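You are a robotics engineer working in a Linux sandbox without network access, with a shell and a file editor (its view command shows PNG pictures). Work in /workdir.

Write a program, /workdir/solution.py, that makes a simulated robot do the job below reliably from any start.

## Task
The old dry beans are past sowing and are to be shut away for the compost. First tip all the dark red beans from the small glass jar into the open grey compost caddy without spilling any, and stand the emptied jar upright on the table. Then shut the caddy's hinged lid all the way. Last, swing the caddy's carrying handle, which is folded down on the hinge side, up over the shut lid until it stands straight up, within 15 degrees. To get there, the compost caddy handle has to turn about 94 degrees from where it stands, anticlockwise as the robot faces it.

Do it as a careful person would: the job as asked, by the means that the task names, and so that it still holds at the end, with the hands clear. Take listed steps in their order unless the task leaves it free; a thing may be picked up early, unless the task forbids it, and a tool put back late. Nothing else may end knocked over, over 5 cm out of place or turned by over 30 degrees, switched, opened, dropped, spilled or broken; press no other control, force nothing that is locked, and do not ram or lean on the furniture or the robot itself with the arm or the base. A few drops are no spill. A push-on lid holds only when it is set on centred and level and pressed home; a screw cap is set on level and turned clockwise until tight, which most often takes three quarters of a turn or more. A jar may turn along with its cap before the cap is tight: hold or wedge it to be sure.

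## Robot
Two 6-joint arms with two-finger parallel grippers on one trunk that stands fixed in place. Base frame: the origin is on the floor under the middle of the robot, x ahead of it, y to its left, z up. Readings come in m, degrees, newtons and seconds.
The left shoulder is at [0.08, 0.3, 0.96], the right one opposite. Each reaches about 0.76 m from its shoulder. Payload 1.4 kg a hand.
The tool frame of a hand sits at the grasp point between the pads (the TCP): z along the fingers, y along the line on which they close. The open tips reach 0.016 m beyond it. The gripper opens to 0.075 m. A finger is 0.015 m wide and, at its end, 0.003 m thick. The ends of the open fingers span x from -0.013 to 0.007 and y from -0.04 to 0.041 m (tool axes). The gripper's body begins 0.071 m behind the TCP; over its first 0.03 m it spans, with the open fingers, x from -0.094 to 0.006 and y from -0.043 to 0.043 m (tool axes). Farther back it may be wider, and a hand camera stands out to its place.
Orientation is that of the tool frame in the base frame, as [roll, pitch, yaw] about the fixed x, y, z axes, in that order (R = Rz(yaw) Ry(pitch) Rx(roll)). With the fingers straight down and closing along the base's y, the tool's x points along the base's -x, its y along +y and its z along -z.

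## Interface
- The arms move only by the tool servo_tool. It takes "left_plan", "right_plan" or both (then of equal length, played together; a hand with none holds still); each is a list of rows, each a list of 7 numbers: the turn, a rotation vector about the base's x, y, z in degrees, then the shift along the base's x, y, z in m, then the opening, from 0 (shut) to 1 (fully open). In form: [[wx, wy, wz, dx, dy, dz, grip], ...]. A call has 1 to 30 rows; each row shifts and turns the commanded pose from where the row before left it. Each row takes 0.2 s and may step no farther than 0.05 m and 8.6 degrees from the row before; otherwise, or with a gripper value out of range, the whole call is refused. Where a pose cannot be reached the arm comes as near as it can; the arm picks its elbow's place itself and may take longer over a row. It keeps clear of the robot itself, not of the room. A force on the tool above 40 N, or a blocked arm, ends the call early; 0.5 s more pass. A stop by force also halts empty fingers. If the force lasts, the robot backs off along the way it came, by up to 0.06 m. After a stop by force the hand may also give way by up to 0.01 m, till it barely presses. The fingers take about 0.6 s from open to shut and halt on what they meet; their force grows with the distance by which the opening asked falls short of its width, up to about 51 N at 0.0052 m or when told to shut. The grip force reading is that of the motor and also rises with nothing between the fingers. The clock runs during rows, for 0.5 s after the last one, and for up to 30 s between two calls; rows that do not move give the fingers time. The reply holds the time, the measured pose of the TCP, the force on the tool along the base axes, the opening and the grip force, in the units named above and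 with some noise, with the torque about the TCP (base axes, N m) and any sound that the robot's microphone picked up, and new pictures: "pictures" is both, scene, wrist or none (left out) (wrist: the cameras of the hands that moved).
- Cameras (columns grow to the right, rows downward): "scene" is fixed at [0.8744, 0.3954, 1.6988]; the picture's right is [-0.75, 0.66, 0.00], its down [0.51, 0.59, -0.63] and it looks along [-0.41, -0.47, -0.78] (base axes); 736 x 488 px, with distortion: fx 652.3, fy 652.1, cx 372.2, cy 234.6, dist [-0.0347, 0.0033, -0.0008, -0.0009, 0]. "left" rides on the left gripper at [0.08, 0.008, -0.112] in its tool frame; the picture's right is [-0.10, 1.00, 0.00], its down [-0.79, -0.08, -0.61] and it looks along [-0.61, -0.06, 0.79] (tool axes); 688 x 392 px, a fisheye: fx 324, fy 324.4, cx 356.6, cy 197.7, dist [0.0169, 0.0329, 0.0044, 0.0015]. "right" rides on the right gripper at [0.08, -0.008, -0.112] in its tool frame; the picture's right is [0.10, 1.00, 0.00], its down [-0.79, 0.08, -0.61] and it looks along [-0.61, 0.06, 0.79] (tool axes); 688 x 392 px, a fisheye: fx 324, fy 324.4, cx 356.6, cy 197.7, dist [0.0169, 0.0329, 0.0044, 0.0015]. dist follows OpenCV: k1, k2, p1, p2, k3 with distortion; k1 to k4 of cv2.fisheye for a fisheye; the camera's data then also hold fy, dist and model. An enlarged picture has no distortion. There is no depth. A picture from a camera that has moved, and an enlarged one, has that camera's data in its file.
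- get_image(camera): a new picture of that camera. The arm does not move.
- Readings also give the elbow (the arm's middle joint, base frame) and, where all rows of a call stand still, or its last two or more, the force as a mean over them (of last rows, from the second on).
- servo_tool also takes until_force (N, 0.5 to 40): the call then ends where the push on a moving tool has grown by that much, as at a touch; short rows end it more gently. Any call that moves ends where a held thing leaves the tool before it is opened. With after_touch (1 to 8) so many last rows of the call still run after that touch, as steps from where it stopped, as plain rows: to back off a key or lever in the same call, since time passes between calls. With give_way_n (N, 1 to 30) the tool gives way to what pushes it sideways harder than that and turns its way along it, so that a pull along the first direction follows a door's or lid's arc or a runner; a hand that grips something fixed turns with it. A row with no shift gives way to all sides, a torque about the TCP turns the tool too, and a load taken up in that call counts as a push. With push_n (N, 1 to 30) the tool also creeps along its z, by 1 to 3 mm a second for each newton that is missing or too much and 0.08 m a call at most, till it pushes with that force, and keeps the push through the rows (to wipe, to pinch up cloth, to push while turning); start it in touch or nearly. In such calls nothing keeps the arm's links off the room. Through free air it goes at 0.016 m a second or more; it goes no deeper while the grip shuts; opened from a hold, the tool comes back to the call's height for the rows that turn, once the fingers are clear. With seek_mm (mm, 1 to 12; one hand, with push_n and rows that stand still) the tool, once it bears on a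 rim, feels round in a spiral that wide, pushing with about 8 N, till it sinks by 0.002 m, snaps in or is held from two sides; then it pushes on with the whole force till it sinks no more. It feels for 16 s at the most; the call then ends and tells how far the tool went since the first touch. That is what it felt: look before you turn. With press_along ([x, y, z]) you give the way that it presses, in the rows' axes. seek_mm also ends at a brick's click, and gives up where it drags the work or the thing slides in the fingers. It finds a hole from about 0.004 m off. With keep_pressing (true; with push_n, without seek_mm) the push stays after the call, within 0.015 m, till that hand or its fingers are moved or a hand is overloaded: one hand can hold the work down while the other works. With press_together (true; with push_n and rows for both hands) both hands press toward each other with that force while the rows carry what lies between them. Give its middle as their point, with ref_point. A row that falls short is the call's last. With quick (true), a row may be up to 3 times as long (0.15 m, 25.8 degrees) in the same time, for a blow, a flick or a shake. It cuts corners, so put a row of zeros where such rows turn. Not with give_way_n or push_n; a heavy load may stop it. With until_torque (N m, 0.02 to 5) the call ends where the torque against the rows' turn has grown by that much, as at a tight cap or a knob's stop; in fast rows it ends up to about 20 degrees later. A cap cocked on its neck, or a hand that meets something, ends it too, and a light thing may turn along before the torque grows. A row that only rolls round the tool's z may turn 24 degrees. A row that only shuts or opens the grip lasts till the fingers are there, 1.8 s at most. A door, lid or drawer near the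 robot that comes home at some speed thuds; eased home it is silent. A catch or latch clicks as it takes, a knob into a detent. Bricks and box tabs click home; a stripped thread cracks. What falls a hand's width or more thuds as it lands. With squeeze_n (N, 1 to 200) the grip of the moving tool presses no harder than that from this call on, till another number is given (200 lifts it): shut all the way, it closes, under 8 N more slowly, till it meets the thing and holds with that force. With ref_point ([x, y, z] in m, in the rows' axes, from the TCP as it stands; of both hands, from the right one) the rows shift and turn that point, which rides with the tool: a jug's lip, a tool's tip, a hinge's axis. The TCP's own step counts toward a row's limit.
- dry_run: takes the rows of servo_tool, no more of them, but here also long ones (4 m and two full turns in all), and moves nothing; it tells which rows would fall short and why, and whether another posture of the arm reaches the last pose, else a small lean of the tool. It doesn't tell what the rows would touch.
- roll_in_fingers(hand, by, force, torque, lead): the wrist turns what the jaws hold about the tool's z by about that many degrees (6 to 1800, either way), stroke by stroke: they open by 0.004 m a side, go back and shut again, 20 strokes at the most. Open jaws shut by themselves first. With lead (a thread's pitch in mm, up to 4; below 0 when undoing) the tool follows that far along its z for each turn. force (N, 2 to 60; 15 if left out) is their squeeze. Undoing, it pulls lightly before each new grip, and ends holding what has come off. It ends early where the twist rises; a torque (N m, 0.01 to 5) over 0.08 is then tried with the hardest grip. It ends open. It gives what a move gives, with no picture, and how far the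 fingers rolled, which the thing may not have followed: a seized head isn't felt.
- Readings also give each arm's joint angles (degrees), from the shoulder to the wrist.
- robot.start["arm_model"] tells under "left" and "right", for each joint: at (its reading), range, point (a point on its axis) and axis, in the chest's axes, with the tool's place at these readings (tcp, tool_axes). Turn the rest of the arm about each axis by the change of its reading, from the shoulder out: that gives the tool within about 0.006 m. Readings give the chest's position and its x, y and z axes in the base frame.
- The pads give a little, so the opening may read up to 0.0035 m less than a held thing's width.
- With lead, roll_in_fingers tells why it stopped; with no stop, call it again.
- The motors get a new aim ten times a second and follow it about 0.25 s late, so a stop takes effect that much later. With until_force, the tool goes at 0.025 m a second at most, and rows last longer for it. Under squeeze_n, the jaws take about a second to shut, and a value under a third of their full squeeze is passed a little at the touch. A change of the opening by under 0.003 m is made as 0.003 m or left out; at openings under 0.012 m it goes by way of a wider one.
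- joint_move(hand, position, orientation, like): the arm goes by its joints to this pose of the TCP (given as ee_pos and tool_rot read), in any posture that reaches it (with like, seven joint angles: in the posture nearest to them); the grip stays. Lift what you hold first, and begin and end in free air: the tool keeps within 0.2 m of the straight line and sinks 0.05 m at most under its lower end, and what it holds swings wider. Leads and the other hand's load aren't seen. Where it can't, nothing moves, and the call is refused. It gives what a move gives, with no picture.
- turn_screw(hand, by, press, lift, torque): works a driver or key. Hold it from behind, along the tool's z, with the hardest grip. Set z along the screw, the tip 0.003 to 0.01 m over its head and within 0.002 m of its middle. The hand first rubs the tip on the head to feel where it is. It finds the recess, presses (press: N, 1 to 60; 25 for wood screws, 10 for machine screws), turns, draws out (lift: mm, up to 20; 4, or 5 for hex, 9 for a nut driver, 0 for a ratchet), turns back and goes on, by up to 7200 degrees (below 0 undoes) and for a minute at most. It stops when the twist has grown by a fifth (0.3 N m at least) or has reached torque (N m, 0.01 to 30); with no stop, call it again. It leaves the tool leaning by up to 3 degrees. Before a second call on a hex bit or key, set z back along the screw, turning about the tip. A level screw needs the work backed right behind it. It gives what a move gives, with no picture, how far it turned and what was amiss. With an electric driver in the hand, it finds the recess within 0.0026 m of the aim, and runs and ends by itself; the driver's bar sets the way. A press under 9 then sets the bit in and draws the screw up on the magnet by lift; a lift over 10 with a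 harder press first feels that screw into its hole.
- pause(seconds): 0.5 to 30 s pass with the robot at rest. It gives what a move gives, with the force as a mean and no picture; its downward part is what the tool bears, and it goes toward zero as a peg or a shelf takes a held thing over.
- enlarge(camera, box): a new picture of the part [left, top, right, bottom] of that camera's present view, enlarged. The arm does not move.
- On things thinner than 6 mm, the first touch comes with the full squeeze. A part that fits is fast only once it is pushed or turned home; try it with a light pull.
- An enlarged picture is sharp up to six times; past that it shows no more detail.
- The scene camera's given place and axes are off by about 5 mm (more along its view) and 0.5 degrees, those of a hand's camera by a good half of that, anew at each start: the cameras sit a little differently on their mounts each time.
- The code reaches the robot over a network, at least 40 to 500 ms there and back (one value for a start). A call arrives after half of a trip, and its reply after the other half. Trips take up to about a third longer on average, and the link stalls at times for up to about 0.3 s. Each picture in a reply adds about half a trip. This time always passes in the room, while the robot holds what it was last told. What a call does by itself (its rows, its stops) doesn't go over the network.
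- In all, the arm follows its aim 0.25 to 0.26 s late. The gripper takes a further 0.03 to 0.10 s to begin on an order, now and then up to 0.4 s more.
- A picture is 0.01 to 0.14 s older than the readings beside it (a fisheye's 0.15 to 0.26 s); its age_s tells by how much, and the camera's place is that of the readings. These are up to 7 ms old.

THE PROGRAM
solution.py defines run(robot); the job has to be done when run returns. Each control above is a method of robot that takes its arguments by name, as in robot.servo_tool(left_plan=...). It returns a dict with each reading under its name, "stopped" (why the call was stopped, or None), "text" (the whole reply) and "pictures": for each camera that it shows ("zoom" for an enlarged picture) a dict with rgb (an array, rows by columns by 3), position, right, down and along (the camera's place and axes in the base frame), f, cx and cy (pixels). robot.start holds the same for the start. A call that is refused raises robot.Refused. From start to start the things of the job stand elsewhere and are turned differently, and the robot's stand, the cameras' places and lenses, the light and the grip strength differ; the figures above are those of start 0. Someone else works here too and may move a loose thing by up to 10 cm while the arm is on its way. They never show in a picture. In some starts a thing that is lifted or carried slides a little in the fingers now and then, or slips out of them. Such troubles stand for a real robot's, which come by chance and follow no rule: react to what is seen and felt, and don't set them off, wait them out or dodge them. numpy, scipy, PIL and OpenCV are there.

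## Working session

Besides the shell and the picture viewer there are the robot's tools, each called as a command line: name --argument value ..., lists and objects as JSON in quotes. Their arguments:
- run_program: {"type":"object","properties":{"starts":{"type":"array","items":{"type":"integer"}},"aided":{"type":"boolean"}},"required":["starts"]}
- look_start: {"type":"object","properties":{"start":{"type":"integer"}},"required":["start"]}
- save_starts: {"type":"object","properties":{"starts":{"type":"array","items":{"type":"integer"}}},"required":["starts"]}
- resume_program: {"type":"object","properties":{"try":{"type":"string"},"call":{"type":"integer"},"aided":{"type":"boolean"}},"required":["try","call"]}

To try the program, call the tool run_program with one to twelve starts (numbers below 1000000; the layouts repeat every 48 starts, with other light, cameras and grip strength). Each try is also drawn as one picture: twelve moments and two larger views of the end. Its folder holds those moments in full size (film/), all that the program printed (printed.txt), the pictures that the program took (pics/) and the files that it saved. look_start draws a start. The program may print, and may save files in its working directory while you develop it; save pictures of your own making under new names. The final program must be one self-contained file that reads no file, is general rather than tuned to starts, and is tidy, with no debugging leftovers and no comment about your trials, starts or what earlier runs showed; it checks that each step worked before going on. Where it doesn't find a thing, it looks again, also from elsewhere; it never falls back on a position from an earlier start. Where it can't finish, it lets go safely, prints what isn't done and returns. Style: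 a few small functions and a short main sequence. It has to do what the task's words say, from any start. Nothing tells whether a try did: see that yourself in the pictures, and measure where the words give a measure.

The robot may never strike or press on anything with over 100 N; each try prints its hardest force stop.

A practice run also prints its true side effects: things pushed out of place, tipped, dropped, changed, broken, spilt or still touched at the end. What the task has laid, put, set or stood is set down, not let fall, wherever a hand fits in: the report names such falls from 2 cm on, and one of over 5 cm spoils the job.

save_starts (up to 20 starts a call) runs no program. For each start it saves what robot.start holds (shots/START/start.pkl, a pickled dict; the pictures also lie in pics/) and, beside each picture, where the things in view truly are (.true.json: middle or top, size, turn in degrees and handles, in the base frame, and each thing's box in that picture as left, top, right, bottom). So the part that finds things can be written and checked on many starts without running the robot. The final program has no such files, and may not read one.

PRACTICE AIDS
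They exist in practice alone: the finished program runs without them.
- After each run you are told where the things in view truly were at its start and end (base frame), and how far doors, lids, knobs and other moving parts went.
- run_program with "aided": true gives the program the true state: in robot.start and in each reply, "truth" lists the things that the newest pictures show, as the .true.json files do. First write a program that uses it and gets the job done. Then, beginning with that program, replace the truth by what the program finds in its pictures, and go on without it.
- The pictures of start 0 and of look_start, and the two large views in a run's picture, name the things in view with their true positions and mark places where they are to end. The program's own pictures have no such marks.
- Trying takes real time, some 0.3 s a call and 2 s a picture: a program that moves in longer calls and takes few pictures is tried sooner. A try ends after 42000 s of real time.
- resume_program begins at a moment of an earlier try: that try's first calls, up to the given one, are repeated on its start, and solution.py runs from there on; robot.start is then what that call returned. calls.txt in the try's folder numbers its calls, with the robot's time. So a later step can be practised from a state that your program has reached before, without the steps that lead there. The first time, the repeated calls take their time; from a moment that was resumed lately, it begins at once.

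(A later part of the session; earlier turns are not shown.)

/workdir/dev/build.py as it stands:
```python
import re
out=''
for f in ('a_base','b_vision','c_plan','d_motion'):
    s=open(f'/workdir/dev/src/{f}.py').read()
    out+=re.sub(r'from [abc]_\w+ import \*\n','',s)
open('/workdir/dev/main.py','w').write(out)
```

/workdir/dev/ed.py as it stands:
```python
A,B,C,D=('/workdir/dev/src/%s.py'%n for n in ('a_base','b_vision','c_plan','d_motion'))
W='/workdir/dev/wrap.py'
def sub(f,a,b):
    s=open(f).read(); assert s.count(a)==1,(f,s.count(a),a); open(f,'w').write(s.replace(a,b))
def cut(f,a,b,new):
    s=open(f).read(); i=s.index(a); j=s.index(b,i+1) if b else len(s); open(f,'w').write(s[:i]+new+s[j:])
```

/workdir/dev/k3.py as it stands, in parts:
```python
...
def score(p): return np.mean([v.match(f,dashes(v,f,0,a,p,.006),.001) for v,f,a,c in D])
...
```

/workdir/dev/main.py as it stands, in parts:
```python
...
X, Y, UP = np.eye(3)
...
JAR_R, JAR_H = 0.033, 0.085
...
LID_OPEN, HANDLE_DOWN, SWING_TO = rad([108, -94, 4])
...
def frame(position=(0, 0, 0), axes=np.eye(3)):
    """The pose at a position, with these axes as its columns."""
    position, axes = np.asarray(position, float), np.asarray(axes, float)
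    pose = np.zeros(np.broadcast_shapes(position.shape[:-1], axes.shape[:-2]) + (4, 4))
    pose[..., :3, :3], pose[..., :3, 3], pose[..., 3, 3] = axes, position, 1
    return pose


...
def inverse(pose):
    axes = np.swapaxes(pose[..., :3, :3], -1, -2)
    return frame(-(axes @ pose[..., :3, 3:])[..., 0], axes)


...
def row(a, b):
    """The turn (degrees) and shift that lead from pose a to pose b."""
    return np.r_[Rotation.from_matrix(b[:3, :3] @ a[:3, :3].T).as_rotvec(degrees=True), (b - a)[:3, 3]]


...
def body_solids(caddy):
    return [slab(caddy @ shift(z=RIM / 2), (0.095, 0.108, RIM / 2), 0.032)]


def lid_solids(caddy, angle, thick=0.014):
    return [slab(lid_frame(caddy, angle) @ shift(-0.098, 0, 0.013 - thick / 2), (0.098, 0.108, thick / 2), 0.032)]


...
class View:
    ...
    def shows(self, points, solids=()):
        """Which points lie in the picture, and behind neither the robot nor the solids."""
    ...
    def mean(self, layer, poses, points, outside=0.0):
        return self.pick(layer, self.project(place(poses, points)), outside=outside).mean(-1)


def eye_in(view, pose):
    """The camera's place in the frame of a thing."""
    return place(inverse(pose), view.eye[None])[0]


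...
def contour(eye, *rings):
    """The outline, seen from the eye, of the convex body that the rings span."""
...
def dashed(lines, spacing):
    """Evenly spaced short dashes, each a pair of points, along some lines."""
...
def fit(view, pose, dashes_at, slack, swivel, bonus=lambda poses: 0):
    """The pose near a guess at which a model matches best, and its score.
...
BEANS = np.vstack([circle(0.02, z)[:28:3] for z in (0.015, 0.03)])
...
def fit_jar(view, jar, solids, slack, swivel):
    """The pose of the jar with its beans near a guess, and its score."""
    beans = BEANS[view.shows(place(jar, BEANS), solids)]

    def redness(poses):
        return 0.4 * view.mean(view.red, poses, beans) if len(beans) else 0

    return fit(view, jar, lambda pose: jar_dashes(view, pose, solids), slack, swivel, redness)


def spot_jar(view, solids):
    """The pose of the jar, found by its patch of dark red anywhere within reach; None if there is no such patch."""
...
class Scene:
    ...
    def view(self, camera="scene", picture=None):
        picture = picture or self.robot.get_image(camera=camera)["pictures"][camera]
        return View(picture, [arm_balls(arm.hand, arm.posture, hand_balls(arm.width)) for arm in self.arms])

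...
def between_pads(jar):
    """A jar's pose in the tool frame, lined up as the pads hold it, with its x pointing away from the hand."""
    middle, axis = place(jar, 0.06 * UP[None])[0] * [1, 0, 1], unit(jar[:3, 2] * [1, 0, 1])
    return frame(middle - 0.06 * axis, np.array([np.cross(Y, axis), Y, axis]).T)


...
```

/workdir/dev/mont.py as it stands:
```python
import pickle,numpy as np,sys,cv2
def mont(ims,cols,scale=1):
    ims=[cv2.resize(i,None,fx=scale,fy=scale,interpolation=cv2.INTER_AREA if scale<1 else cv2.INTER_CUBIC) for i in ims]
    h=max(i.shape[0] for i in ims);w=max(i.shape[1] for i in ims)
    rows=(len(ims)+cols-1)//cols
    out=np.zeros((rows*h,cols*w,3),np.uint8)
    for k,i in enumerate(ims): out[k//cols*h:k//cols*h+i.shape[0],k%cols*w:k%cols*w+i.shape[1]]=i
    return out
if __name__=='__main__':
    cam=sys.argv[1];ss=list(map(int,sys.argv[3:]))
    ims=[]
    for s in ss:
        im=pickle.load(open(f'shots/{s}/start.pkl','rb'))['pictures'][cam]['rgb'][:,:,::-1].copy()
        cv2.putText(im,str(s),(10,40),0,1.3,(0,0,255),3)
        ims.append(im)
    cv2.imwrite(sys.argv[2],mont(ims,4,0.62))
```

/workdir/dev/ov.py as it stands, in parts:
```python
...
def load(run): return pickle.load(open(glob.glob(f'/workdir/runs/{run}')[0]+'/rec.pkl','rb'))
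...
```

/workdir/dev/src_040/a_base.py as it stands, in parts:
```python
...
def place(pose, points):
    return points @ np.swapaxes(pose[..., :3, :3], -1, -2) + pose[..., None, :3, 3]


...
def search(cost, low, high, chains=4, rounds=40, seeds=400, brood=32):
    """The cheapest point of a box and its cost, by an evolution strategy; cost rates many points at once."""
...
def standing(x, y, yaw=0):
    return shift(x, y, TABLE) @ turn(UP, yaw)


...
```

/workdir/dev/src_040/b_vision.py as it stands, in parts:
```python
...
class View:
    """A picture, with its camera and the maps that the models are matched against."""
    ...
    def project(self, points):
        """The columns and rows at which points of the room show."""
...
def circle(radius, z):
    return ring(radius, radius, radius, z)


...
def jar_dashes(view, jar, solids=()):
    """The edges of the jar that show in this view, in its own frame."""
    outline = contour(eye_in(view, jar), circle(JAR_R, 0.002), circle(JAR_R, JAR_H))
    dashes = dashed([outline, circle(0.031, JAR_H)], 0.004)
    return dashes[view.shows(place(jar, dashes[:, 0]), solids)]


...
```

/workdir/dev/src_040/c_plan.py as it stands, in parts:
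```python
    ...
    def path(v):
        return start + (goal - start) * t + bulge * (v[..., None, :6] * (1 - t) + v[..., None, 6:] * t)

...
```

```bash
cd /workdir/dev; cat ov.py; cat > /tmp/v347.py <<'E'
import sys; sys.path.insert(0,'/workdir/dev')
import pickle, numpy as np, cv2, main as M
R=pickle.load(open('/workdir/runs/040_start347/rec.pkl','rb'))
ims=[]
for r in R:
    if r['n'] in (41,43,48,65):
        v=M.View(r['picture'],r['blockers']); im=r['picture']['rgb'].copy()
        t=r['truth']['jar of bean seeds']['centre']; tp=M.standing(*t[:2])
        for pose,col in ((tp,(0,255,0)),(r['fits'][-1][1],(255,0,255))):
            d=M.jar_dashes(v,pose); u,w=v.project(M.place(pose,d[:,0]))
            for a,b in zip(u,w): cv2.circle(im,(int(a),int(b)),1,col,-1)
        ims.append(im); print(r['n'],t,r['picture']['position'],r['picture'].get('age_s'))
cv2.imwrite('/tmp/v347.png',np.vstack([np.hstack(ims[:2]),np.hstack(ims[2:])])[...,::-1])
E
python /tmp/v347.py
```

```text
import sys,pickle,glob; sys.path.insert(0,'/workdir/dev')
from main import *
from mont import mont
np.set_printoptions(precision=1,suppress=True,linewidth=200)
def load(run): return pickle.load(open(glob.glob(f'/workdir/runs/{run}')[0]+'/rec.pkl','rb'))
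def mk(r): return View(r['picture'],r['blockers'])
def tcad(r):
    c,l=r['truth']['compost caddy'],r['truth']['compost caddy lid']; d=np.array(l['pivot'][:2])-c['centre'][:2]; return standing(*c['centre'][:2],np.arctan2(d[1],d[0]))
def draw(v,sets,k=1.0,edges=True,text=''):
    im=v.picture['rgb'][:,:,::-1].copy()
    if edges: im[v.edges.min(2)==0]=(0,170,0)
    im=cv2.resize(im,None,fx=k,fy=k,interpolation=cv2.INTER_CUBIC)
    for (pose,d),col in zip(sets,[(0,0,255),(255,80,0),(0,255,255)]):
        for u,w in zip(*v.project(place(pose,d[:,0]))): cv2.circle(im,(int((u+.5)*k),int((w+.5)*k)),1,col,-1)
    cv2.putText(im,text,(5,22),0,.7,(0,255,255),2); return im
if __name__=='__main__':
    ims=[]
    for run in sys.argv[1:]:
      for r in load(run):
        if r['step']=='raise_handle' and r['camera']!='scene' and r['fits']:
            v=mk(r); g,f,sc=r['fits'][0]; t=tcad(r)
            ims.append(draw(v,[(f,caddy_dashes(v,f,0,r['handle'],.005)),(t,caddy_dashes(v,t,0,rad(r['truth']['compost caddy handle']['now']),.01))],.95,text='%s %d %.2f'%(run,r['n'],sc)))
    cv2.imwrite('v.png',mont(ims[:12],3))
41 [0.709, -0.014, 0.783] [ 0.5334 -0.1592  0.8073] 0.218
43 [0.709, -0.014, 0.783] [ 0.5932 -0.0997  0.7998] 0.226
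48 [0.709, -0.014, 0.783] [ 0.6286 -0.0781  0.7881] 0.204
65 [0.708, -0.017, 0.783] [ 0.5216 -0.1522  0.8089] 0.213
```

View /tmp/v347.png

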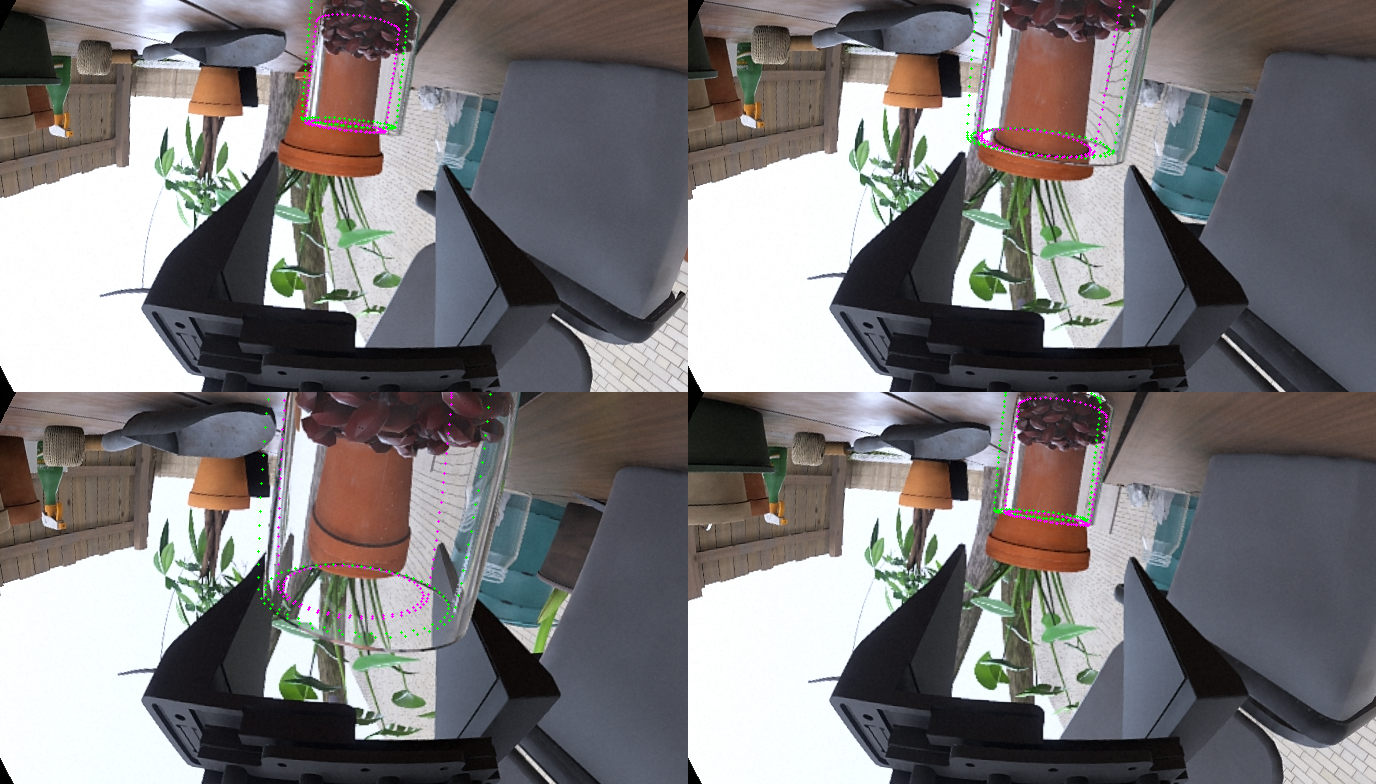

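```bash
cd /workdir/dev; cat > /tmp/st.py <<'E'
import glob,re,numpy as np
rows=[]
for f in sorted(glob.glob('/workdir/runs/0[2-4]*_start*/log.txt')):
    k=None
    for l in open(f):
        m=re.search(r'sight_jar (\d+) moved \[(.*?)\] err \[(.*?)\] inhand \[(.*?)\] (\S+)',l)
        if m:
            mv,er,ih=(np.array(m.group(i).split(),float) for i in (2,3,4))
            if ih[0]<-40 or ih[2]>160: k=0
            else: k=(k or 0)+1
            rows.append((f.split('/')[3],int(m.group(1)),k,mv,er,ih,float(m.group(5))))
for k in range(5):
    r=[x for x in rows if x[2]==k]
    if not r: continue
    mv=np.array([np.hypot(*x[3][:2]) for x in r]); er=np.array([np.hypot(*x[4][:2]) for x in r])
    print(k,len(r),'moved',np.percentile(mv,[50,90,97,100]).round(),'err',np.percentile(er,[50,90,97,100]).round())
for x in rows:
    if x[2]>=1 and (np.hypot(*x[4][:2])>17 or np.hypot(*x[3][:2])>22): print(x)
E
python /tmp/st.py
```

```text
0 224 moved [13. 24. 29. 51.] err [ 8. 18. 23. 34.]
1 224 moved [ 9. 20. 27. 41.] err [ 9. 16. 23. 39.]
2 224 moved [ 4. 10. 14. 20.] err [ 8. 16. 20. 35.]
3 219 moved [ 3.  6.  8. 11.] err [ 8. 16. 22. 32.]
4 217 moved [ 3.  5.  8. 11.] err [ 8. 16. 20. 25.]
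('020_start22', 95, 2, array([13.,  7.,  2.]), array([17., -1., 24.]), array([ 3.,  6., 78.]), 0.73)
('024_start20', 12, 1, array([15.,  0.,  5.]), array([19.,  4., -7.]), array([ -7.,  -5., 127.]), 0.9)
('024_start20', 15, 2, array([ 7., -1.,  8.]), array([26.,  3.,  1.]), array([ 1., -2., 78.]), 0.77)
('024_start20', 19, 3, array([-1., -1.,  2.]), array([25.,  2.,  3.]), array([ 4., -1., 37.]), 0.88)
('024_start20', 24, 4, array([-1., -1., -2.]), array([21.,  0.,  1.]), array([ 7., -1., 37.]), 0.8)
('024_start22', 56, 4, array([ 2., -3.,  2.]), array([17., -3., 20.]), array([ 7., -4., 30.]), 0.94)
('024_start22', 115, 5, array([-12.,  -6.,   0.]), array([23., -4., 15.]), array([-24.,  -5., 130.]), 0.4)
('024_start25', 81, 5, array([20., 11.,  3.]), array([5., 3., 0.]), array([ 20.,   1., 144.]), 0.74)
('024_start43', 61, 5, array([ 6., 11.,  1.]), array([15., 11., 12.]), array([ 17.,  10., 135.]), 0.74)
('026_start50', 16, 2, array([5., 3., 4.]), array([19.,  9., -1.]), array([ 4.,  1., 67.]), 0.85)
('026_start50', 18, 3, array([  1.,  -2., -11.]), array([ 21.,   7., -12.]), array([18., -4., 27.]), 0.89)
('026_start53', 47, 5, array([23.,  8., -9.]), array([ 29.,   5., -16.]), array([ 32.,   1., 148.]), 0.84)
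('026_start54', 44, 1, array([24.,  1., -4.]), array([ 13.,  -5., -16.]), array([-26.,  -7., 115.]), 0.86)
('026_start57', 81, 5, array([12., 11.,  0.]), array([22., 15.,  7.]), array([ 15.,   3., 138.]), 0.69)
('026_start61', 19, 3, array([ 1., -5.,  6.]), array([  2., -17.,   7.]), array([-3., -2.,  3.]), 0.94)
('026_start62', 60, 5, array([ 2., 14., -7.]), array([ 7., 26.,  7.]), array([ 29.,   4., 147.]), 0.58)
('027_start50', 16, 2, array([ 4., -1.,  1.]), array([17.,  5., -4.]), array([ 4., -2., 65.]), 1.12)
('027_start50', 22, 3, array([5., 1., 6.]), array([22.,  5.,  2.]), array([ 0., -1., 24.]), 1.12)
('027_start50', 26, 4, array([ 1.,  2., -1.]), array([24.,  7.,  2.]), array([12.,  0., 29.]), 1.05)
('027_start66', 30, 4, array([ 4.,  6., -2.]), array([13., 18., 26.]), array([12., -3., 23.]), 1.18)
('027_start67', 13, 1, array([22., -2., -4.]), array([ 14.,   0., -16.]), array([-25.,  -6., 112.]), 1.12)
('028_start114', 29, 4, array([0., 3., 1.]), array([ 6., 16., 19.]), array([10.,  1., 12.]), 1.17)
('028_start66', 18, 2, array([ 4., 13., -5.]), array([ 9., 20., 26.]), array([ 6.,  6., 71.]), 1.06)
('028_start66', 26, 3, array([ 1.,  0., -1.]), array([13., 14., 26.]), array([15., -4., 19.]), 1.22)
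('028_start66', 32, 4, array([0., 3., 0.]), array([13., 16., 25.]), array([ 8., -3., 18.]), 1.21)
('029_start114', 20, 4, array([ 3.,  5., -3.]), array([ 3., 18., 20.]), array([10.,  2., 13.]), 1.18)
('029_start82', 13, 1, array([20., 10., -3.]), array([18., 14., 22.]), array([  3.,   2., 132.]), 0.98)
('030_start118', 18, 3, array([ 8., -2., -1.]), array([22.,  7., 22.]), array([ 9., -3., 37.]), 1.13)
('030_start118', 21, 4, array([-2.,  1., -1.]), array([19.,  5., 21.]), array([ 9.,  0., 34.]), 1.08)
('032_start127', 21, 4, array([3., 3., 2.]), array([13., 11., -3.]), array([-2.,  2.,  3.]), 1.02)
('032_start136', 13, 1, array([ 15., -20., -10.]), array([11., -1., -5.]), array([-21., -11., 115.]), 0.87)
('032_start136', 100, 1, array([ 26., -17., -14.]), array([21.,  1., -8.]), array([-21.,  -6., 123.]), 0.89)
('032_start164', 22, 4, array([ 3., -4., -2.]), array([17., -6., -2.]), array([ 8., -6., 33.]), 0.97)
('032_start164', 43, 1, array([19.,  6., -1.]), array([19.,  3., -3.]), array([-27.,  -4., 107.]), 1.06)
('032_start164', 45, 2, array([-1., -2.,  2.]), array([18.,  1., -1.]), array([-5., -3., 44.]), 1.05)
('032_start169', 16, 2, array([ 4., 10.,  5.]), array([14., 11.,  3.]), array([-13.,   7.,  52.]), 1.04)
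('032_start169', 19, 3, array([-5.,  5.,  6.]), array([10., 16.,  9.]), array([-4.,  6., -2.]), 1.05)
('032_start169', 25, 4, array([-3.,  5., -1.]), array([10., 16.,  8.]), array([4., 7., 2.]), 1.04)
('032_start91', 13, 1, array([12.,  0., 11.]), array([24.,  5., 13.]), array([-32.,   0.,  98.]), 1.06)
('032_start91', 15, 2, array([-6., -4., -1.]), array([18.,  0., 12.]), array([-1., -3., 42.]), 1.12)
('032_start91', 85, 1, array([16.,  4.,  5.]), array([21.,  5., 13.]), array([-30.,   2., 105.]), 1.1)
('033_start107', 45, 3, array([3., 4., 6.]), array([15., 14., 14.]), array([-2.,  1.,  5.]), 1.04)
('033_start107', 48, 4, array([-4.,  2.,  0.]), array([12., 14., 13.]), array([7., 4., 1.]), 1.01)
('033_start99', 13, 1, array([ 7., -2., 10.]), array([20.,  0., -3.]), array([-30.,  -3.,  93.]), 0.95)
('033_start99', 15, 2, array([0., 2., 2.]), array([18.,  2., -1.]), array([-9.,  3., 47.]), 1.0)
('035_start1030', 21, 3, array([ 9., -1., -1.]), array([18.,  2., 25.]), array([ 9., -2., 34.]), 1.1)
('035_start1030', 24, 4, array([ 2., -2.,  3.]), array([21.,  0., 27.]), array([ 4., -3., 35.]), 1.09)
('036_start1030', 17, 3, array([10., -4.,  3.]), array([19.,  1., 29.]), array([11., -2., 37.]), 0.62)
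('036_start118', 18, 3, array([ 0.,  0., -3.]), array([17.,  4., 19.]), array([16., -1., 36.]), 1.18)
('036_start118', 25, 4, array([2., 2., 3.]), array([18.,  4., 22.]), array([12.,  2., 35.]), 1.17)
('036_start130', 22, 4, array([2., 5., 2.]), array([12., 13., 20.]), array([ 7.,  4., 33.]), 1.16)
('036_start130', 36, 1, array([6., 4., 9.]), array([22., 18., 23.]), array([ -1.,   2., 120.]), 0.99)
('036_start130', 38, 2, array([-1.,  0., -1.]), array([21., 18., 22.]), array([16.,  1., 75.]), 1.11)
('036_start130', 41, 3, array([-5.,  0., -1.]), array([17., 18., 21.]), array([18.,  2., 26.]), 1.1)
('036_start130', 51, 4, array([-5.,  1., -1.]), array([13., 16., 21.]), array([21.,  4., 24.]), 1.11)
('036_start130', 70, 1, array([ 3.,  7., 12.]), array([18., 21., 21.]), array([-23.,   5.,  96.]), 1.1)
('036_start130', 73, 2, array([-2., -2., -3.]), array([16., 19., 18.]), array([ 6.,  0., 49.]), 1.12)
('036_start130', 75, 3, array([-2., -2.,  1.]), array([14., 17., 19.]), array([10., -2.,  2.]), 1.14)
('036_start130', 80, 4, array([-5.,  2., -1.]), array([11., 16., 18.]), array([ 4.,  4., -1.]), 1.15)
('036_start150', 13, 1, array([29.,  4., -3.]), array([ 14.,   4., -17.]), array([-14.,  -3., 126.]), 0.85)
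('036_start150', 44, 1, array([24.,  5.,  0.]), array([ 10.,   4., -15.]), array([-25.,  -1., 116.]), 0.79)
('036_start164', 13, 1, array([ 4., -1., 11.]), array([17., -1., -3.]), array([ -6.,  -2., 126.]), 0.9)
('036_start164', 15, 2, array([ 2., -4.,  1.]), array([19., -4., -2.]), array([12., -4., 81.]), 1.0)
('036_start164', 18, 3, array([ 0., -3.,  2.]), array([19., -7.,  1.]), array([10., -5., 38.]), 1.03)
('036_start178', 70, 1, array([-29., -12.,  17.]), array([-1.,  3., 24.]), array([-5.,  2., 67.]), 1.08)
('036_start212', 13, 1, array([26.,  3., -2.]), array([22.,  5., -6.]), array([  4.,  -4., 139.]), 1.04)
('036_start50', 54, 3, array([ 8.,  3., -7.]), array([22., 10.,  1.]), array([13., -2., 16.]), 1.05)
('036_start50', 58, 4, array([-5.,  1.,  1.]), array([18., 12.,  3.]), array([ 6.,  4., -1.]), 1.09)
('037_start248', 59, 1, array([18.,  2.,  5.]), array([23.,  1.,  5.]), array([-24.,   0., 108.]), 0.87)
('037_start248', 61, 2, array([-1., -3.,  1.]), array([22., -2.,  6.]), array([-2., -2., 48.]), 1.0)
('037_start248', 63, 3, array([-5., -3.,  2.]), array([17., -4.,  7.]), array([10., -3., -1.]), 0.98)
('038_start290', 14, 1, array([ 37.,   9., -12.]), array([ 20.,   3., -15.]), array([-12., -11., 135.]), 1.0)
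('038_start291', 37, 1, array([23.,  4., -4.]), array([ 13.,   1., -11.]), array([-19.,   0., 116.]), 0.87)
('038_start292', 41, 1, array([ 9., 10.,  8.]), array([16., 11.,  1.]), array([-23.,   8., 101.]), 0.89)
('038_start294', 13, 1, array([25.,  2., -2.]), array([ 11.,  -1., -15.]), array([-13.,  -3., 123.]), 0.79)
('038_start294', 40, 1, array([25.,  7., -8.]), array([  8.,   1., -15.]), array([-16.,   3., 121.]), 0.81)
('038_start299', 13, 1, array([36., 18., -5.]), array([28., 15., -1.]), array([ -4.,   1., 143.]), 0.96)
('039_start339', 13, 1, array([12.,  1., 10.]), array([21.,  3., -5.]), array([-11.,  -1., 108.]), 0.85)
('039_start339', 24, 4, array([ 5., -1.,  3.]), array([19.,  3.,  2.]), array([ 8., -2., 10.]), 1.07)
('039_start349', 14, 1, array([  9., -17.,   0.]), array([ 13., -16.,  -2.]), array([-22.,  -1., 111.]), 1.06)
('039_start375', 13, 1, array([9., 1., 7.]), array([18., -2., -1.]), array([ -7.,  -1., 107.]), 0.99)
('040_start302', 13, 1, array([ 1., 15., -4.]), array([12., 17., 12.]), array([  4.,   6., 119.]), 0.9)
('040_start310', 13, 1, array([-29.,   1.,  15.]), array([ 6.,  3., 24.]), array([ 4.,  2., 94.]), 1.01)
('040_start347', 41, 1, array([35., 21.,  0.]), array([31., 23.,  6.]), array([-11.,  -5., 139.]), 1.08)
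('040_start347', 43, 2, array([-1., -3.,  1.]), array([29., 20.,  7.]), array([18., -2., 58.]), 1.11)
('040_start347', 48, 3, array([-3., -2.,  3.]), array([27., 18., 10.]), array([17., -1., 10.]), 0.86)
('040_start347', 65, 1, array([16., 17., -4.]), array([12., 16.,  4.]), array([ -2.,   7., 124.]), 1.11)
```

```bash
cd /workdir/dev; cat > jd.py <<'E'
"""offline test of the jar sightings during the approach"""
import sys,glob,pickle,re; sys.path.insert(0,'/workdir/dev')
import numpy as np, main as M
from main import *
import os
def collect():
    takes=[]
    for d in sorted(glob.glob('/workdir/runs/03[2-9]_start*')+glob.glob('/workdir/runs/04*_start*')):
        if not os.path.exists(d+'/rec.pkl'): continue
        ns=[];
        for l in open(d+'/log.txt'):
            m=re.search(r' sight_jar (\d+) moved .* inhand \[(.*?)\]',l)
            if m: ns.append((int(m.group(1)),np.array(m.group(2).split(),float)))
        if not ns: continue
        R={r['n']:r for r in pickle.load(open(d+'/rec.pkl','rb')) if r['camera']!='scene'}
        cur=[]
        for n,ih in ns:
            if ih[0]<-40 or ih[2]>160:
                if len(cur)==5: takes.append((d[14:],cur))
                cur=[]
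            if n in R: cur.append({k:R[n][k] for k in ('n','picture','blockers','caddy','jar','pose','fits','truth')})
        if len(cur)==5: takes.append((d[14:],cur))
    pickle.dump(takes,open('/tmp/takes.pkl','wb')); print(len(takes))
if __name__=='__main__': collect()
E
python jd.py; ls -la /tmp/takes.pkl
cat > /tmp/v.py <<'E'
import sys; sys.path.insert(0,'/workdir/dev')
import pickle,numpy as np,cv2,main as M
from mont import mont
T=pickle.load(open('/tmp/takes.pkl','rb')); ims=[]
for name,c in T[::len(T)//12][:12]:
    r=c[2]; v=M.View(r['picture'],r['blockers']); im=r['picture']['rgb'][...,::-1].copy(); pose=r['fits'][-1][1]
    u,w=v.project(pose[:3,3]+[0,0,.05]); u=int(np.clip(u,110,570))
    e=im.copy(); e[v.edges.min(2)==0]=(0,200,0)
    for a,b in zip(*v.project(M.place(pose,M.jar_dashes(v,pose)[:,0]))): cv2.circle(e,(int(a),int(b)),1,(255,0,255),-1)
    ims.append(np.hstack([im[:230,u-110:u+110],e[:230,u-110:u+110]]))
cv2.imwrite('/tmp/v.png',mont(ims,3))
E
python /tmp/v.py
```

```text
123
-rw-r--r-- 1 agent agent 500549883 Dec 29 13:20 /tmp/takes.pkl
```

View /tmp/v.png

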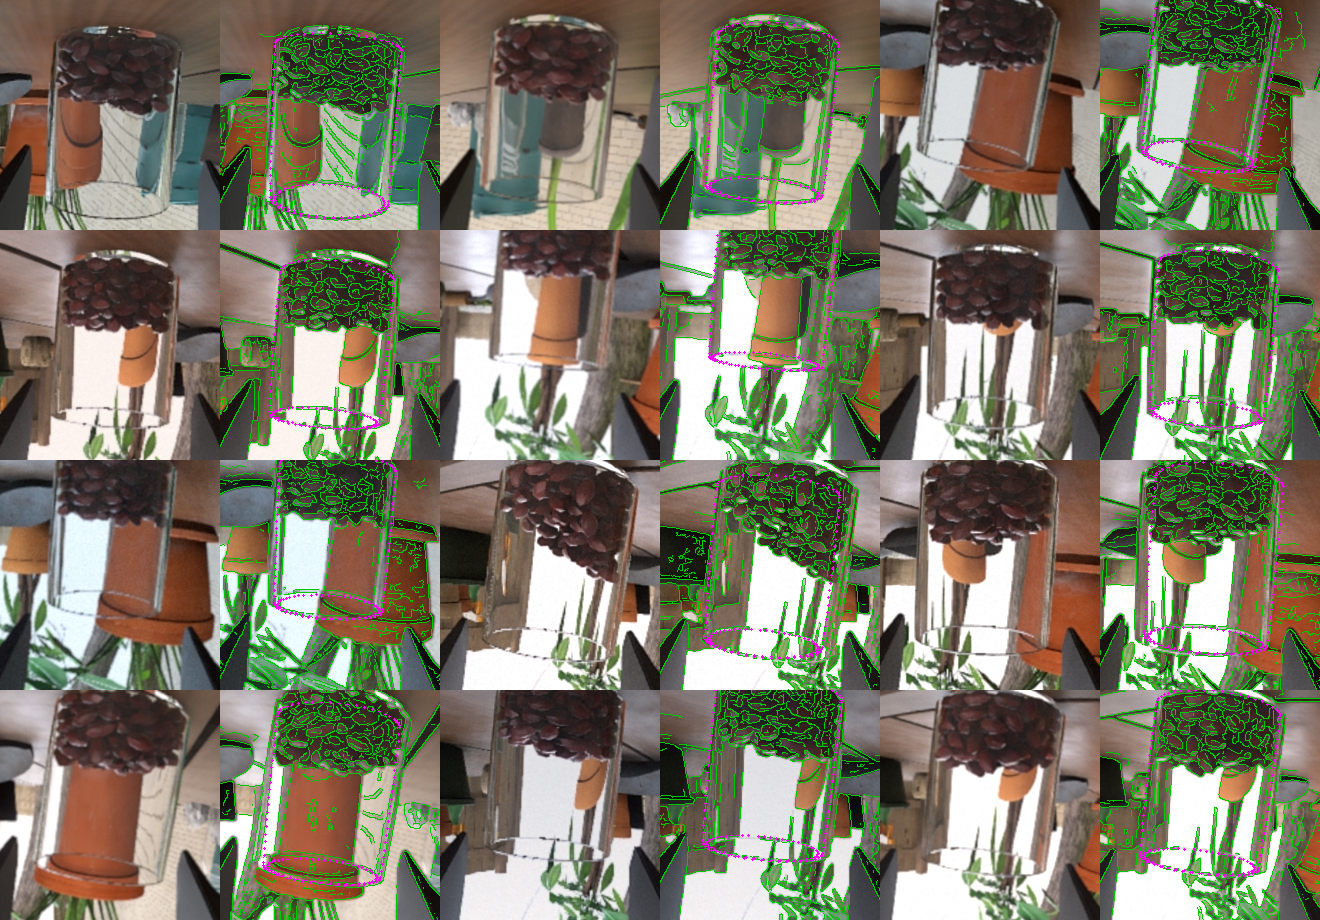

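```bash
cd /workdir/dev; cat > jd2.py <<'E'
import sys,pickle; sys.path.insert(0,'/workdir/dev')
import numpy as np, main as M
from main import *
np.set_printoptions(precision=1,suppress=True,linewidth=200)
T=pickle.load(open('/tmp/takes.pkl','rb'))
def mkfit(pen,double,ring_r=JAR_R):
    def dashes_at(view,jar,solids):
        eye=eye_in(view,jar)
        lines=[contour(eye,circle(JAR_R,0.002),circle(JAR_R,JAR_H)),circle(0.031,JAR_H)]
        d=dashed(lines,0.004)
        if double:
            e=dashed([contour(eye,circle(0.03,0.006),circle(0.03,JAR_H))],0.004*double); d=np.vstack([d,e[e[:,0,2]<0.08]])
        return d[view.shows(place(jar,d[:,0]),solids)]
    def f(view,jar,solids,slack,swivel):
        beans=BEANS[view.shows(place(jar,BEANS),solids)]
        rim=dashed([contour(eye_in(view,jar),circle(ring_r,0.002),circle(ring_r,JAR_H))],0.004)[:,0]
        rim=rim[rim[:,2]<0.03]
        def redness(poses):
            return (0.4*view.mean(view.red,poses,beans) if len(beans) else 0)-(pen*view.mean(view.red,poses,rim) if pen else 0)
        return fit(view,jar,lambda pose:dashes_at(view,pose,solids),slack,swivel,redness)
    return f
V={'cur':mkfit(0,0),'pen':mkfit(.4,0),'dbl':mkfit(0,1),'both':mkfit(.4,1),'pen31':mkfit(.4,0,.0315)}
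part=int(sys.argv[1]); out={}
for i,(name,c) in enumerate(T):
    if i%2!=part: continue
    views=[View(r['picture'],r['blockers']) for r in c]
    cad=c[0]['caddy']; solids=body_solids(cad)+lid_solids(cad,LID_OPEN)
    for k,f in V.items():
        g=c[0]['fits'][-1][0]; seq=[]
        for v,s in zip(views,(.12,.03,.015,.008,.008)):
            p,sc=f(v,g,solids,[s,s,min(s,.025)],[.06,.06,0]); g=frame(place(p,.06*UP[None])[0]-.06*UP); seq.append(np.r_[g[:3,3],sc])
        out[i,k]=np.array(seq)
pickle.dump(out,open(f'/tmp/jd{part}.pkl','wb'))
E
export OMP_NUM_THREADS=1; (python jd2.py 0 & python jd2.py 1; wait)
cat > jd3.py <<'E'
import pickle,numpy as np
np.set_printoptions(precision=1,suppress=True,linewidth=200)
o={**pickle.load(open('/tmp/jd0.pkl','rb')),**pickle.load(open('/tmp/jd1.pkl','rb'))}
n=max(i for i,_ in o)+1; ks=list(dict.fromkeys(k for _,k in o))
A={k:np.array([o[i,k] for i in range(n)]) for k in ks}
ref=np.median([A[k][:,3,:3] for k in ks],0)
for k in ks:
    print(k)
    for j in range(5):
        d=np.linalg.norm(A[k][:,j,:3]-ref,axis=1)*1e3
        print('  ',j,np.percentile(d,[50,80,90,97,100]),'score',(np.percentile(A[k][:,j,3],[0,5,50])*100))
E
python jd3.py
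```

```text
cur
   0 [11.  15.4 17.4 21.1 33.2] score [67.6 80.1 94.6]
   1 [ 6.8 10.4 14.3 18.7 41.7] score [ 79.7  86.7 102. ]
   2 [ 3.9  6.7 10.1 15.3 57.5] score [ 88.8  95.7 108. ]
   3 [ 1.   6.   9.  14.9 58.9] score [ 60.1  99.2 111.9]
   4 [ 3.6  6.6  9.2 14.  69.3] score [ 84.3  99.5 109.9]
pen
   0 [11.8 16.  18.4 25.6 27.9] score [68.9 76.8 94.3]
   1 [ 5.8  8.5  9.9 12.3 16.6] score [ 77.9  83.1 101.7]
   2 [ 3.1  4.7  6.   7.8 12. ] score [ 84.4  96.1 107.4]
   3 [0.3 0.9 1.5 4.7 9.5] score [ 59.9 102.8 113.5]
   4 [2.6 4.5 5.3 7.3 8.9] score [ 96.2 100.7 110.7]
dbl
   0 [10.6 16.5 20.4 24.  27.4] score [71.8 78.5 92.9]
   1 [ 6.8 10.  12.2 15.2 31.4] score [ 78.5  85.5 100.2]
   2 [ 3.9  5.9  7.6 12.9 27.7] score [ 87.2  94.9 105.7]
   3 [ 1.   4.2  7.3 11.9 23.7] score [ 72.8  98.8 110.7]
   4 [ 3.5  5.9  7.7 12.9 20.7] score [ 91.9  99.2 108.5]
both
   0 [13.4 18.6 21.2 24.7 28.4] score [71.  79.  92.9]
   1 [ 7.   9.7 11.  14.  17.6] score [77.8 83.7 98.7]
   2 [ 3.8  5.8  7.1  9.1 11.5] score [ 86.4  94.7 105.2]
   3 [0.4 2.  4.2 6.4 8.7] score [ 64.6 101.3 111.4]
   4 [ 2.8  4.6  5.5  6.2 10.4] score [ 95.6 100.4 109.2]
pen31
   0 [12.5 18.7 20.8 26.4 29. ] score [65.2 76.8 92. ]
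   1 [ 5.9  8.4 10.4 11.4 17. ] score [77.9 83.6 99.6]
   2 [ 3.2  5.2  6.7  8.4 12.4] score [ 83.7  95.5 107.7]
   3 [0.6 1.8 3.  4.7 7.7] score [ 59.2 103.3 112.8]
   4 [ 2.7  4.6  6.   6.7 10.8] score [ 98.1 100.3 110.8]
```

```bash
cd /workdir/dev; cp main.py /tmp/main_old.py; python - <<'E'
from ed import *
sub(B,'''    """The pose of the jar with its beans near a guess, and its score."""
    beans = BEANS[view.shows(place(jar, BEANS), solids)]

    def redness(poses):
        return 0.4 * view.mean(view.red, poses, beans) if len(beans) else 0
''','''    """The pose of the jar near a guess, and its score; the red of its beans has to lie inside its outline."""
    beans, wall = BEANS[view.shows(place(jar, BEANS), solids)], jar_dashes(view, jar)[:, 0]
    wall = wall[wall[:, 2] < 0.03]

    def redness(poses):
        inside, outside = (view.mean(view.red, poses, points) if len(points) else 0 for points in (beans, wall))
        return 0.4 * (inside - outside)
''')
E
python build.py; cat > jd4.py <<'E'
import sys,pickle,glob; sys.path.insert(0,'/workdir/dev'); sys.path.insert(0,'/tmp')
import numpy as np, main as N, main_old as O
np.set_printoptions(precision=2,suppress=True,linewidth=200)
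part=int(sys.argv[1]); out=[]
for i,d in enumerate(sorted(glob.glob('/workdir/runs/03[2-9]_start*')+glob.glob('/workdir/runs/04*_start*'))):
    if i%2!=part: continue
    try: R=pickle.load(open(d+'/rec.pkl','rb'))
    except Exception: continue
    s=[r for r in R if r['camera']=='scene' and r['step']=='empty_jar' and r['held'] is None and r['caddy'] is not None and r['truth'].get('jar of bean seeds')]
    for r in s[:1]:
        t=np.array(r['truth']['jar of bean seeds']['centre'][:2]); res=[]
        for M in (O,N):
            v=M.View(r['picture'],r['blockers']); so=M.body_solids(r['caddy'])+M.lid_solids(r['caddy'],M.LID_OPEN)+M.TRUNK+M.PLANTS
            sc=[]; f=M.fit
            M.fit=lambda *a,**k:(lambda o:(sc.append(o[1]),o)[1])(f(*a,**k))
            p=M.spot_jar(v,so); M.fit=f
            res+=[np.nan if p is None else np.linalg.norm(p[:2,3]-t)*1e3,sc[-1]]
        out.append(('scene',d[14:],res))
    for r in R:
        if r['camera']!='scene' and r['held'] is not None and r['step']=='empty_jar':
            res=[];ps=[]
            for M in (O,N):
                v=M.View(r['picture'],r['blockers']); p,sc=M.fit_jar(v,r['held'],[],[.012,.006,.015],[.03,.2,0]); ps.append(M.between_pads(M.inverse(r['pose'])@p)); res.append(sc)
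            w=N.row(*ps); out.append(('held',d[14:]+' %d'%r['n'],res+[np.linalg.norm(N.place(ps[0],N.UP[None]*.085)-N.place(ps[1],N.UP[None]*.085))*1e3,np.linalg.norm(w[:3])]))
pickle.dump(out,open(f'/tmp/je{part}.pkl','wb'))
E
export OMP_NUM_THREADS=1; (python jd4.py 0 & python jd4.py 1; wait); python - <<'E'
import pickle,numpy as np
np.set_printoptions(precision=2,suppress=True,linewidth=200)
o=pickle.load(open('/tmp/je0.pkl','rb'))+pickle.load(open('/tmp/je1.pkl','rb'))
for k in('scene','held'):
    a=np.array([r for kk,n,r in o if kk==k]); print(k,len(a),np.isnan(a).sum(0)); print(np.nanpercentile(a,[0,5,50,95,100],axis=0))
for k,n,r in o:
    if k=='scene' and (not r[3]>.62): print(n,np.array(r))
    if k=='held' and (r[2]>7 or r[3]>7): print(n,np.array(r))
E
```

```text
scene 78 [2 0 2 0]
[[ 0.3   0.15  0.3   0.15]
 [ 2.64  0.78  2.47  0.77]
 [ 8.49  0.91  8.46  0.9 ]
 [18.59  0.99 19.52  1.  ]
 [23.7   1.03 24.77  1.03]]
held 245 [0 0 0 0]
[[ 0.72  0.72  0.    0.  ]
 [ 0.83  0.83  0.    0.  ]
 [ 1.07  1.08  0.38  0.36]
 [ 1.2   1.2   9.47  3.84]
 [ 1.27  1.26 18.85 12.14]]
032_start127 25 [ 1.07  1.05 12.16  1.69]
032_start140 [ nan 0.15  nan 0.15]
033_start107 52 [ 1.04  1.09 15.74  1.55]
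033_start107 56 [0.84 0.99 8.96 3.65]
036_start118 61 [1.   1.   9.6  5.14]
036_start148 60 [ 1.03  1.04 10.14  2.57]
036_start164 57 [ 1.18  1.18 16.53 12.14]
036_start50 62 [1.06 1.14 9.15 0.71]
037_start248 25 [1.11 1.11 9.6  3.96]
038_start296 24 [1.07 1.09 8.02 0.02]
039_start349 26 [1.06 1.12 8.72 1.79]
040_start302 32 [1.04 1.03 9.55 1.69]
040_start308 54 [1.14 1.22 7.16 2.64]
032_start139 30 [ 1.04  1.08 10.02  0.43]
032_start169 29 [ 1.02  1.19 18.85  1.56]
032_start169 33 [ 0.89  1.08 13.96  3.84]
033_start123 [ nan 0.16  nan 0.16]
033_start99 25 [1.1  1.06 8.33 0.4 ]
036_start82 56 [1.11 1.1  9.84 0.36]
036_start82 61 [ 0.98  1.04 17.07  2.08]
038_start293 31 [1.02 1.04 9.05 3.17]
038_start299 57 [ 1.12  1.15 10.89  5.78]
040_start301 27 [1.02 1.09 8.   0.34]
```

```bash
cd /workdir/dev; cat > /tmp/v.py <<'E'
import sys; sys.path.insert(0,'/workdir/dev'); sys.path.insert(0,'/tmp')
import pickle,numpy as np,cv2,main as N, main_old as O
from mont import mont
ims=[]
for d,n in [('032_start169',29),('036_start82',61),('036_start164',57),('033_start107',52),('032_start127',25),('038_start299',57)]:
    r=[r for r in pickle.load(open(f'/workdir/runs/{d}/rec.pkl','rb')) if r['n']==n and r['camera']!='scene'][0]
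    im=r['picture']['rgb'][...,::-1].copy()
    for M,col in ((O,(255,0,255)),(N,(0,255,0))):
        v=M.View(r['picture'],r['blockers']); p,sc=M.fit_jar(v,r['held'],[],[.012,.006,.015],[.03,.2,0])
        for a,b in zip(*v.project(M.place(p,M.jar_dashes(v,p)[:,0]))): cv2.circle(im,(int(a),int(b)),2,col,-1)
    ims.append(im[:330,130:580])
cv2.imwrite('/tmp/v.png',mont(ims,3))
E
python /tmp/v.py
```

```text
(no output)
```

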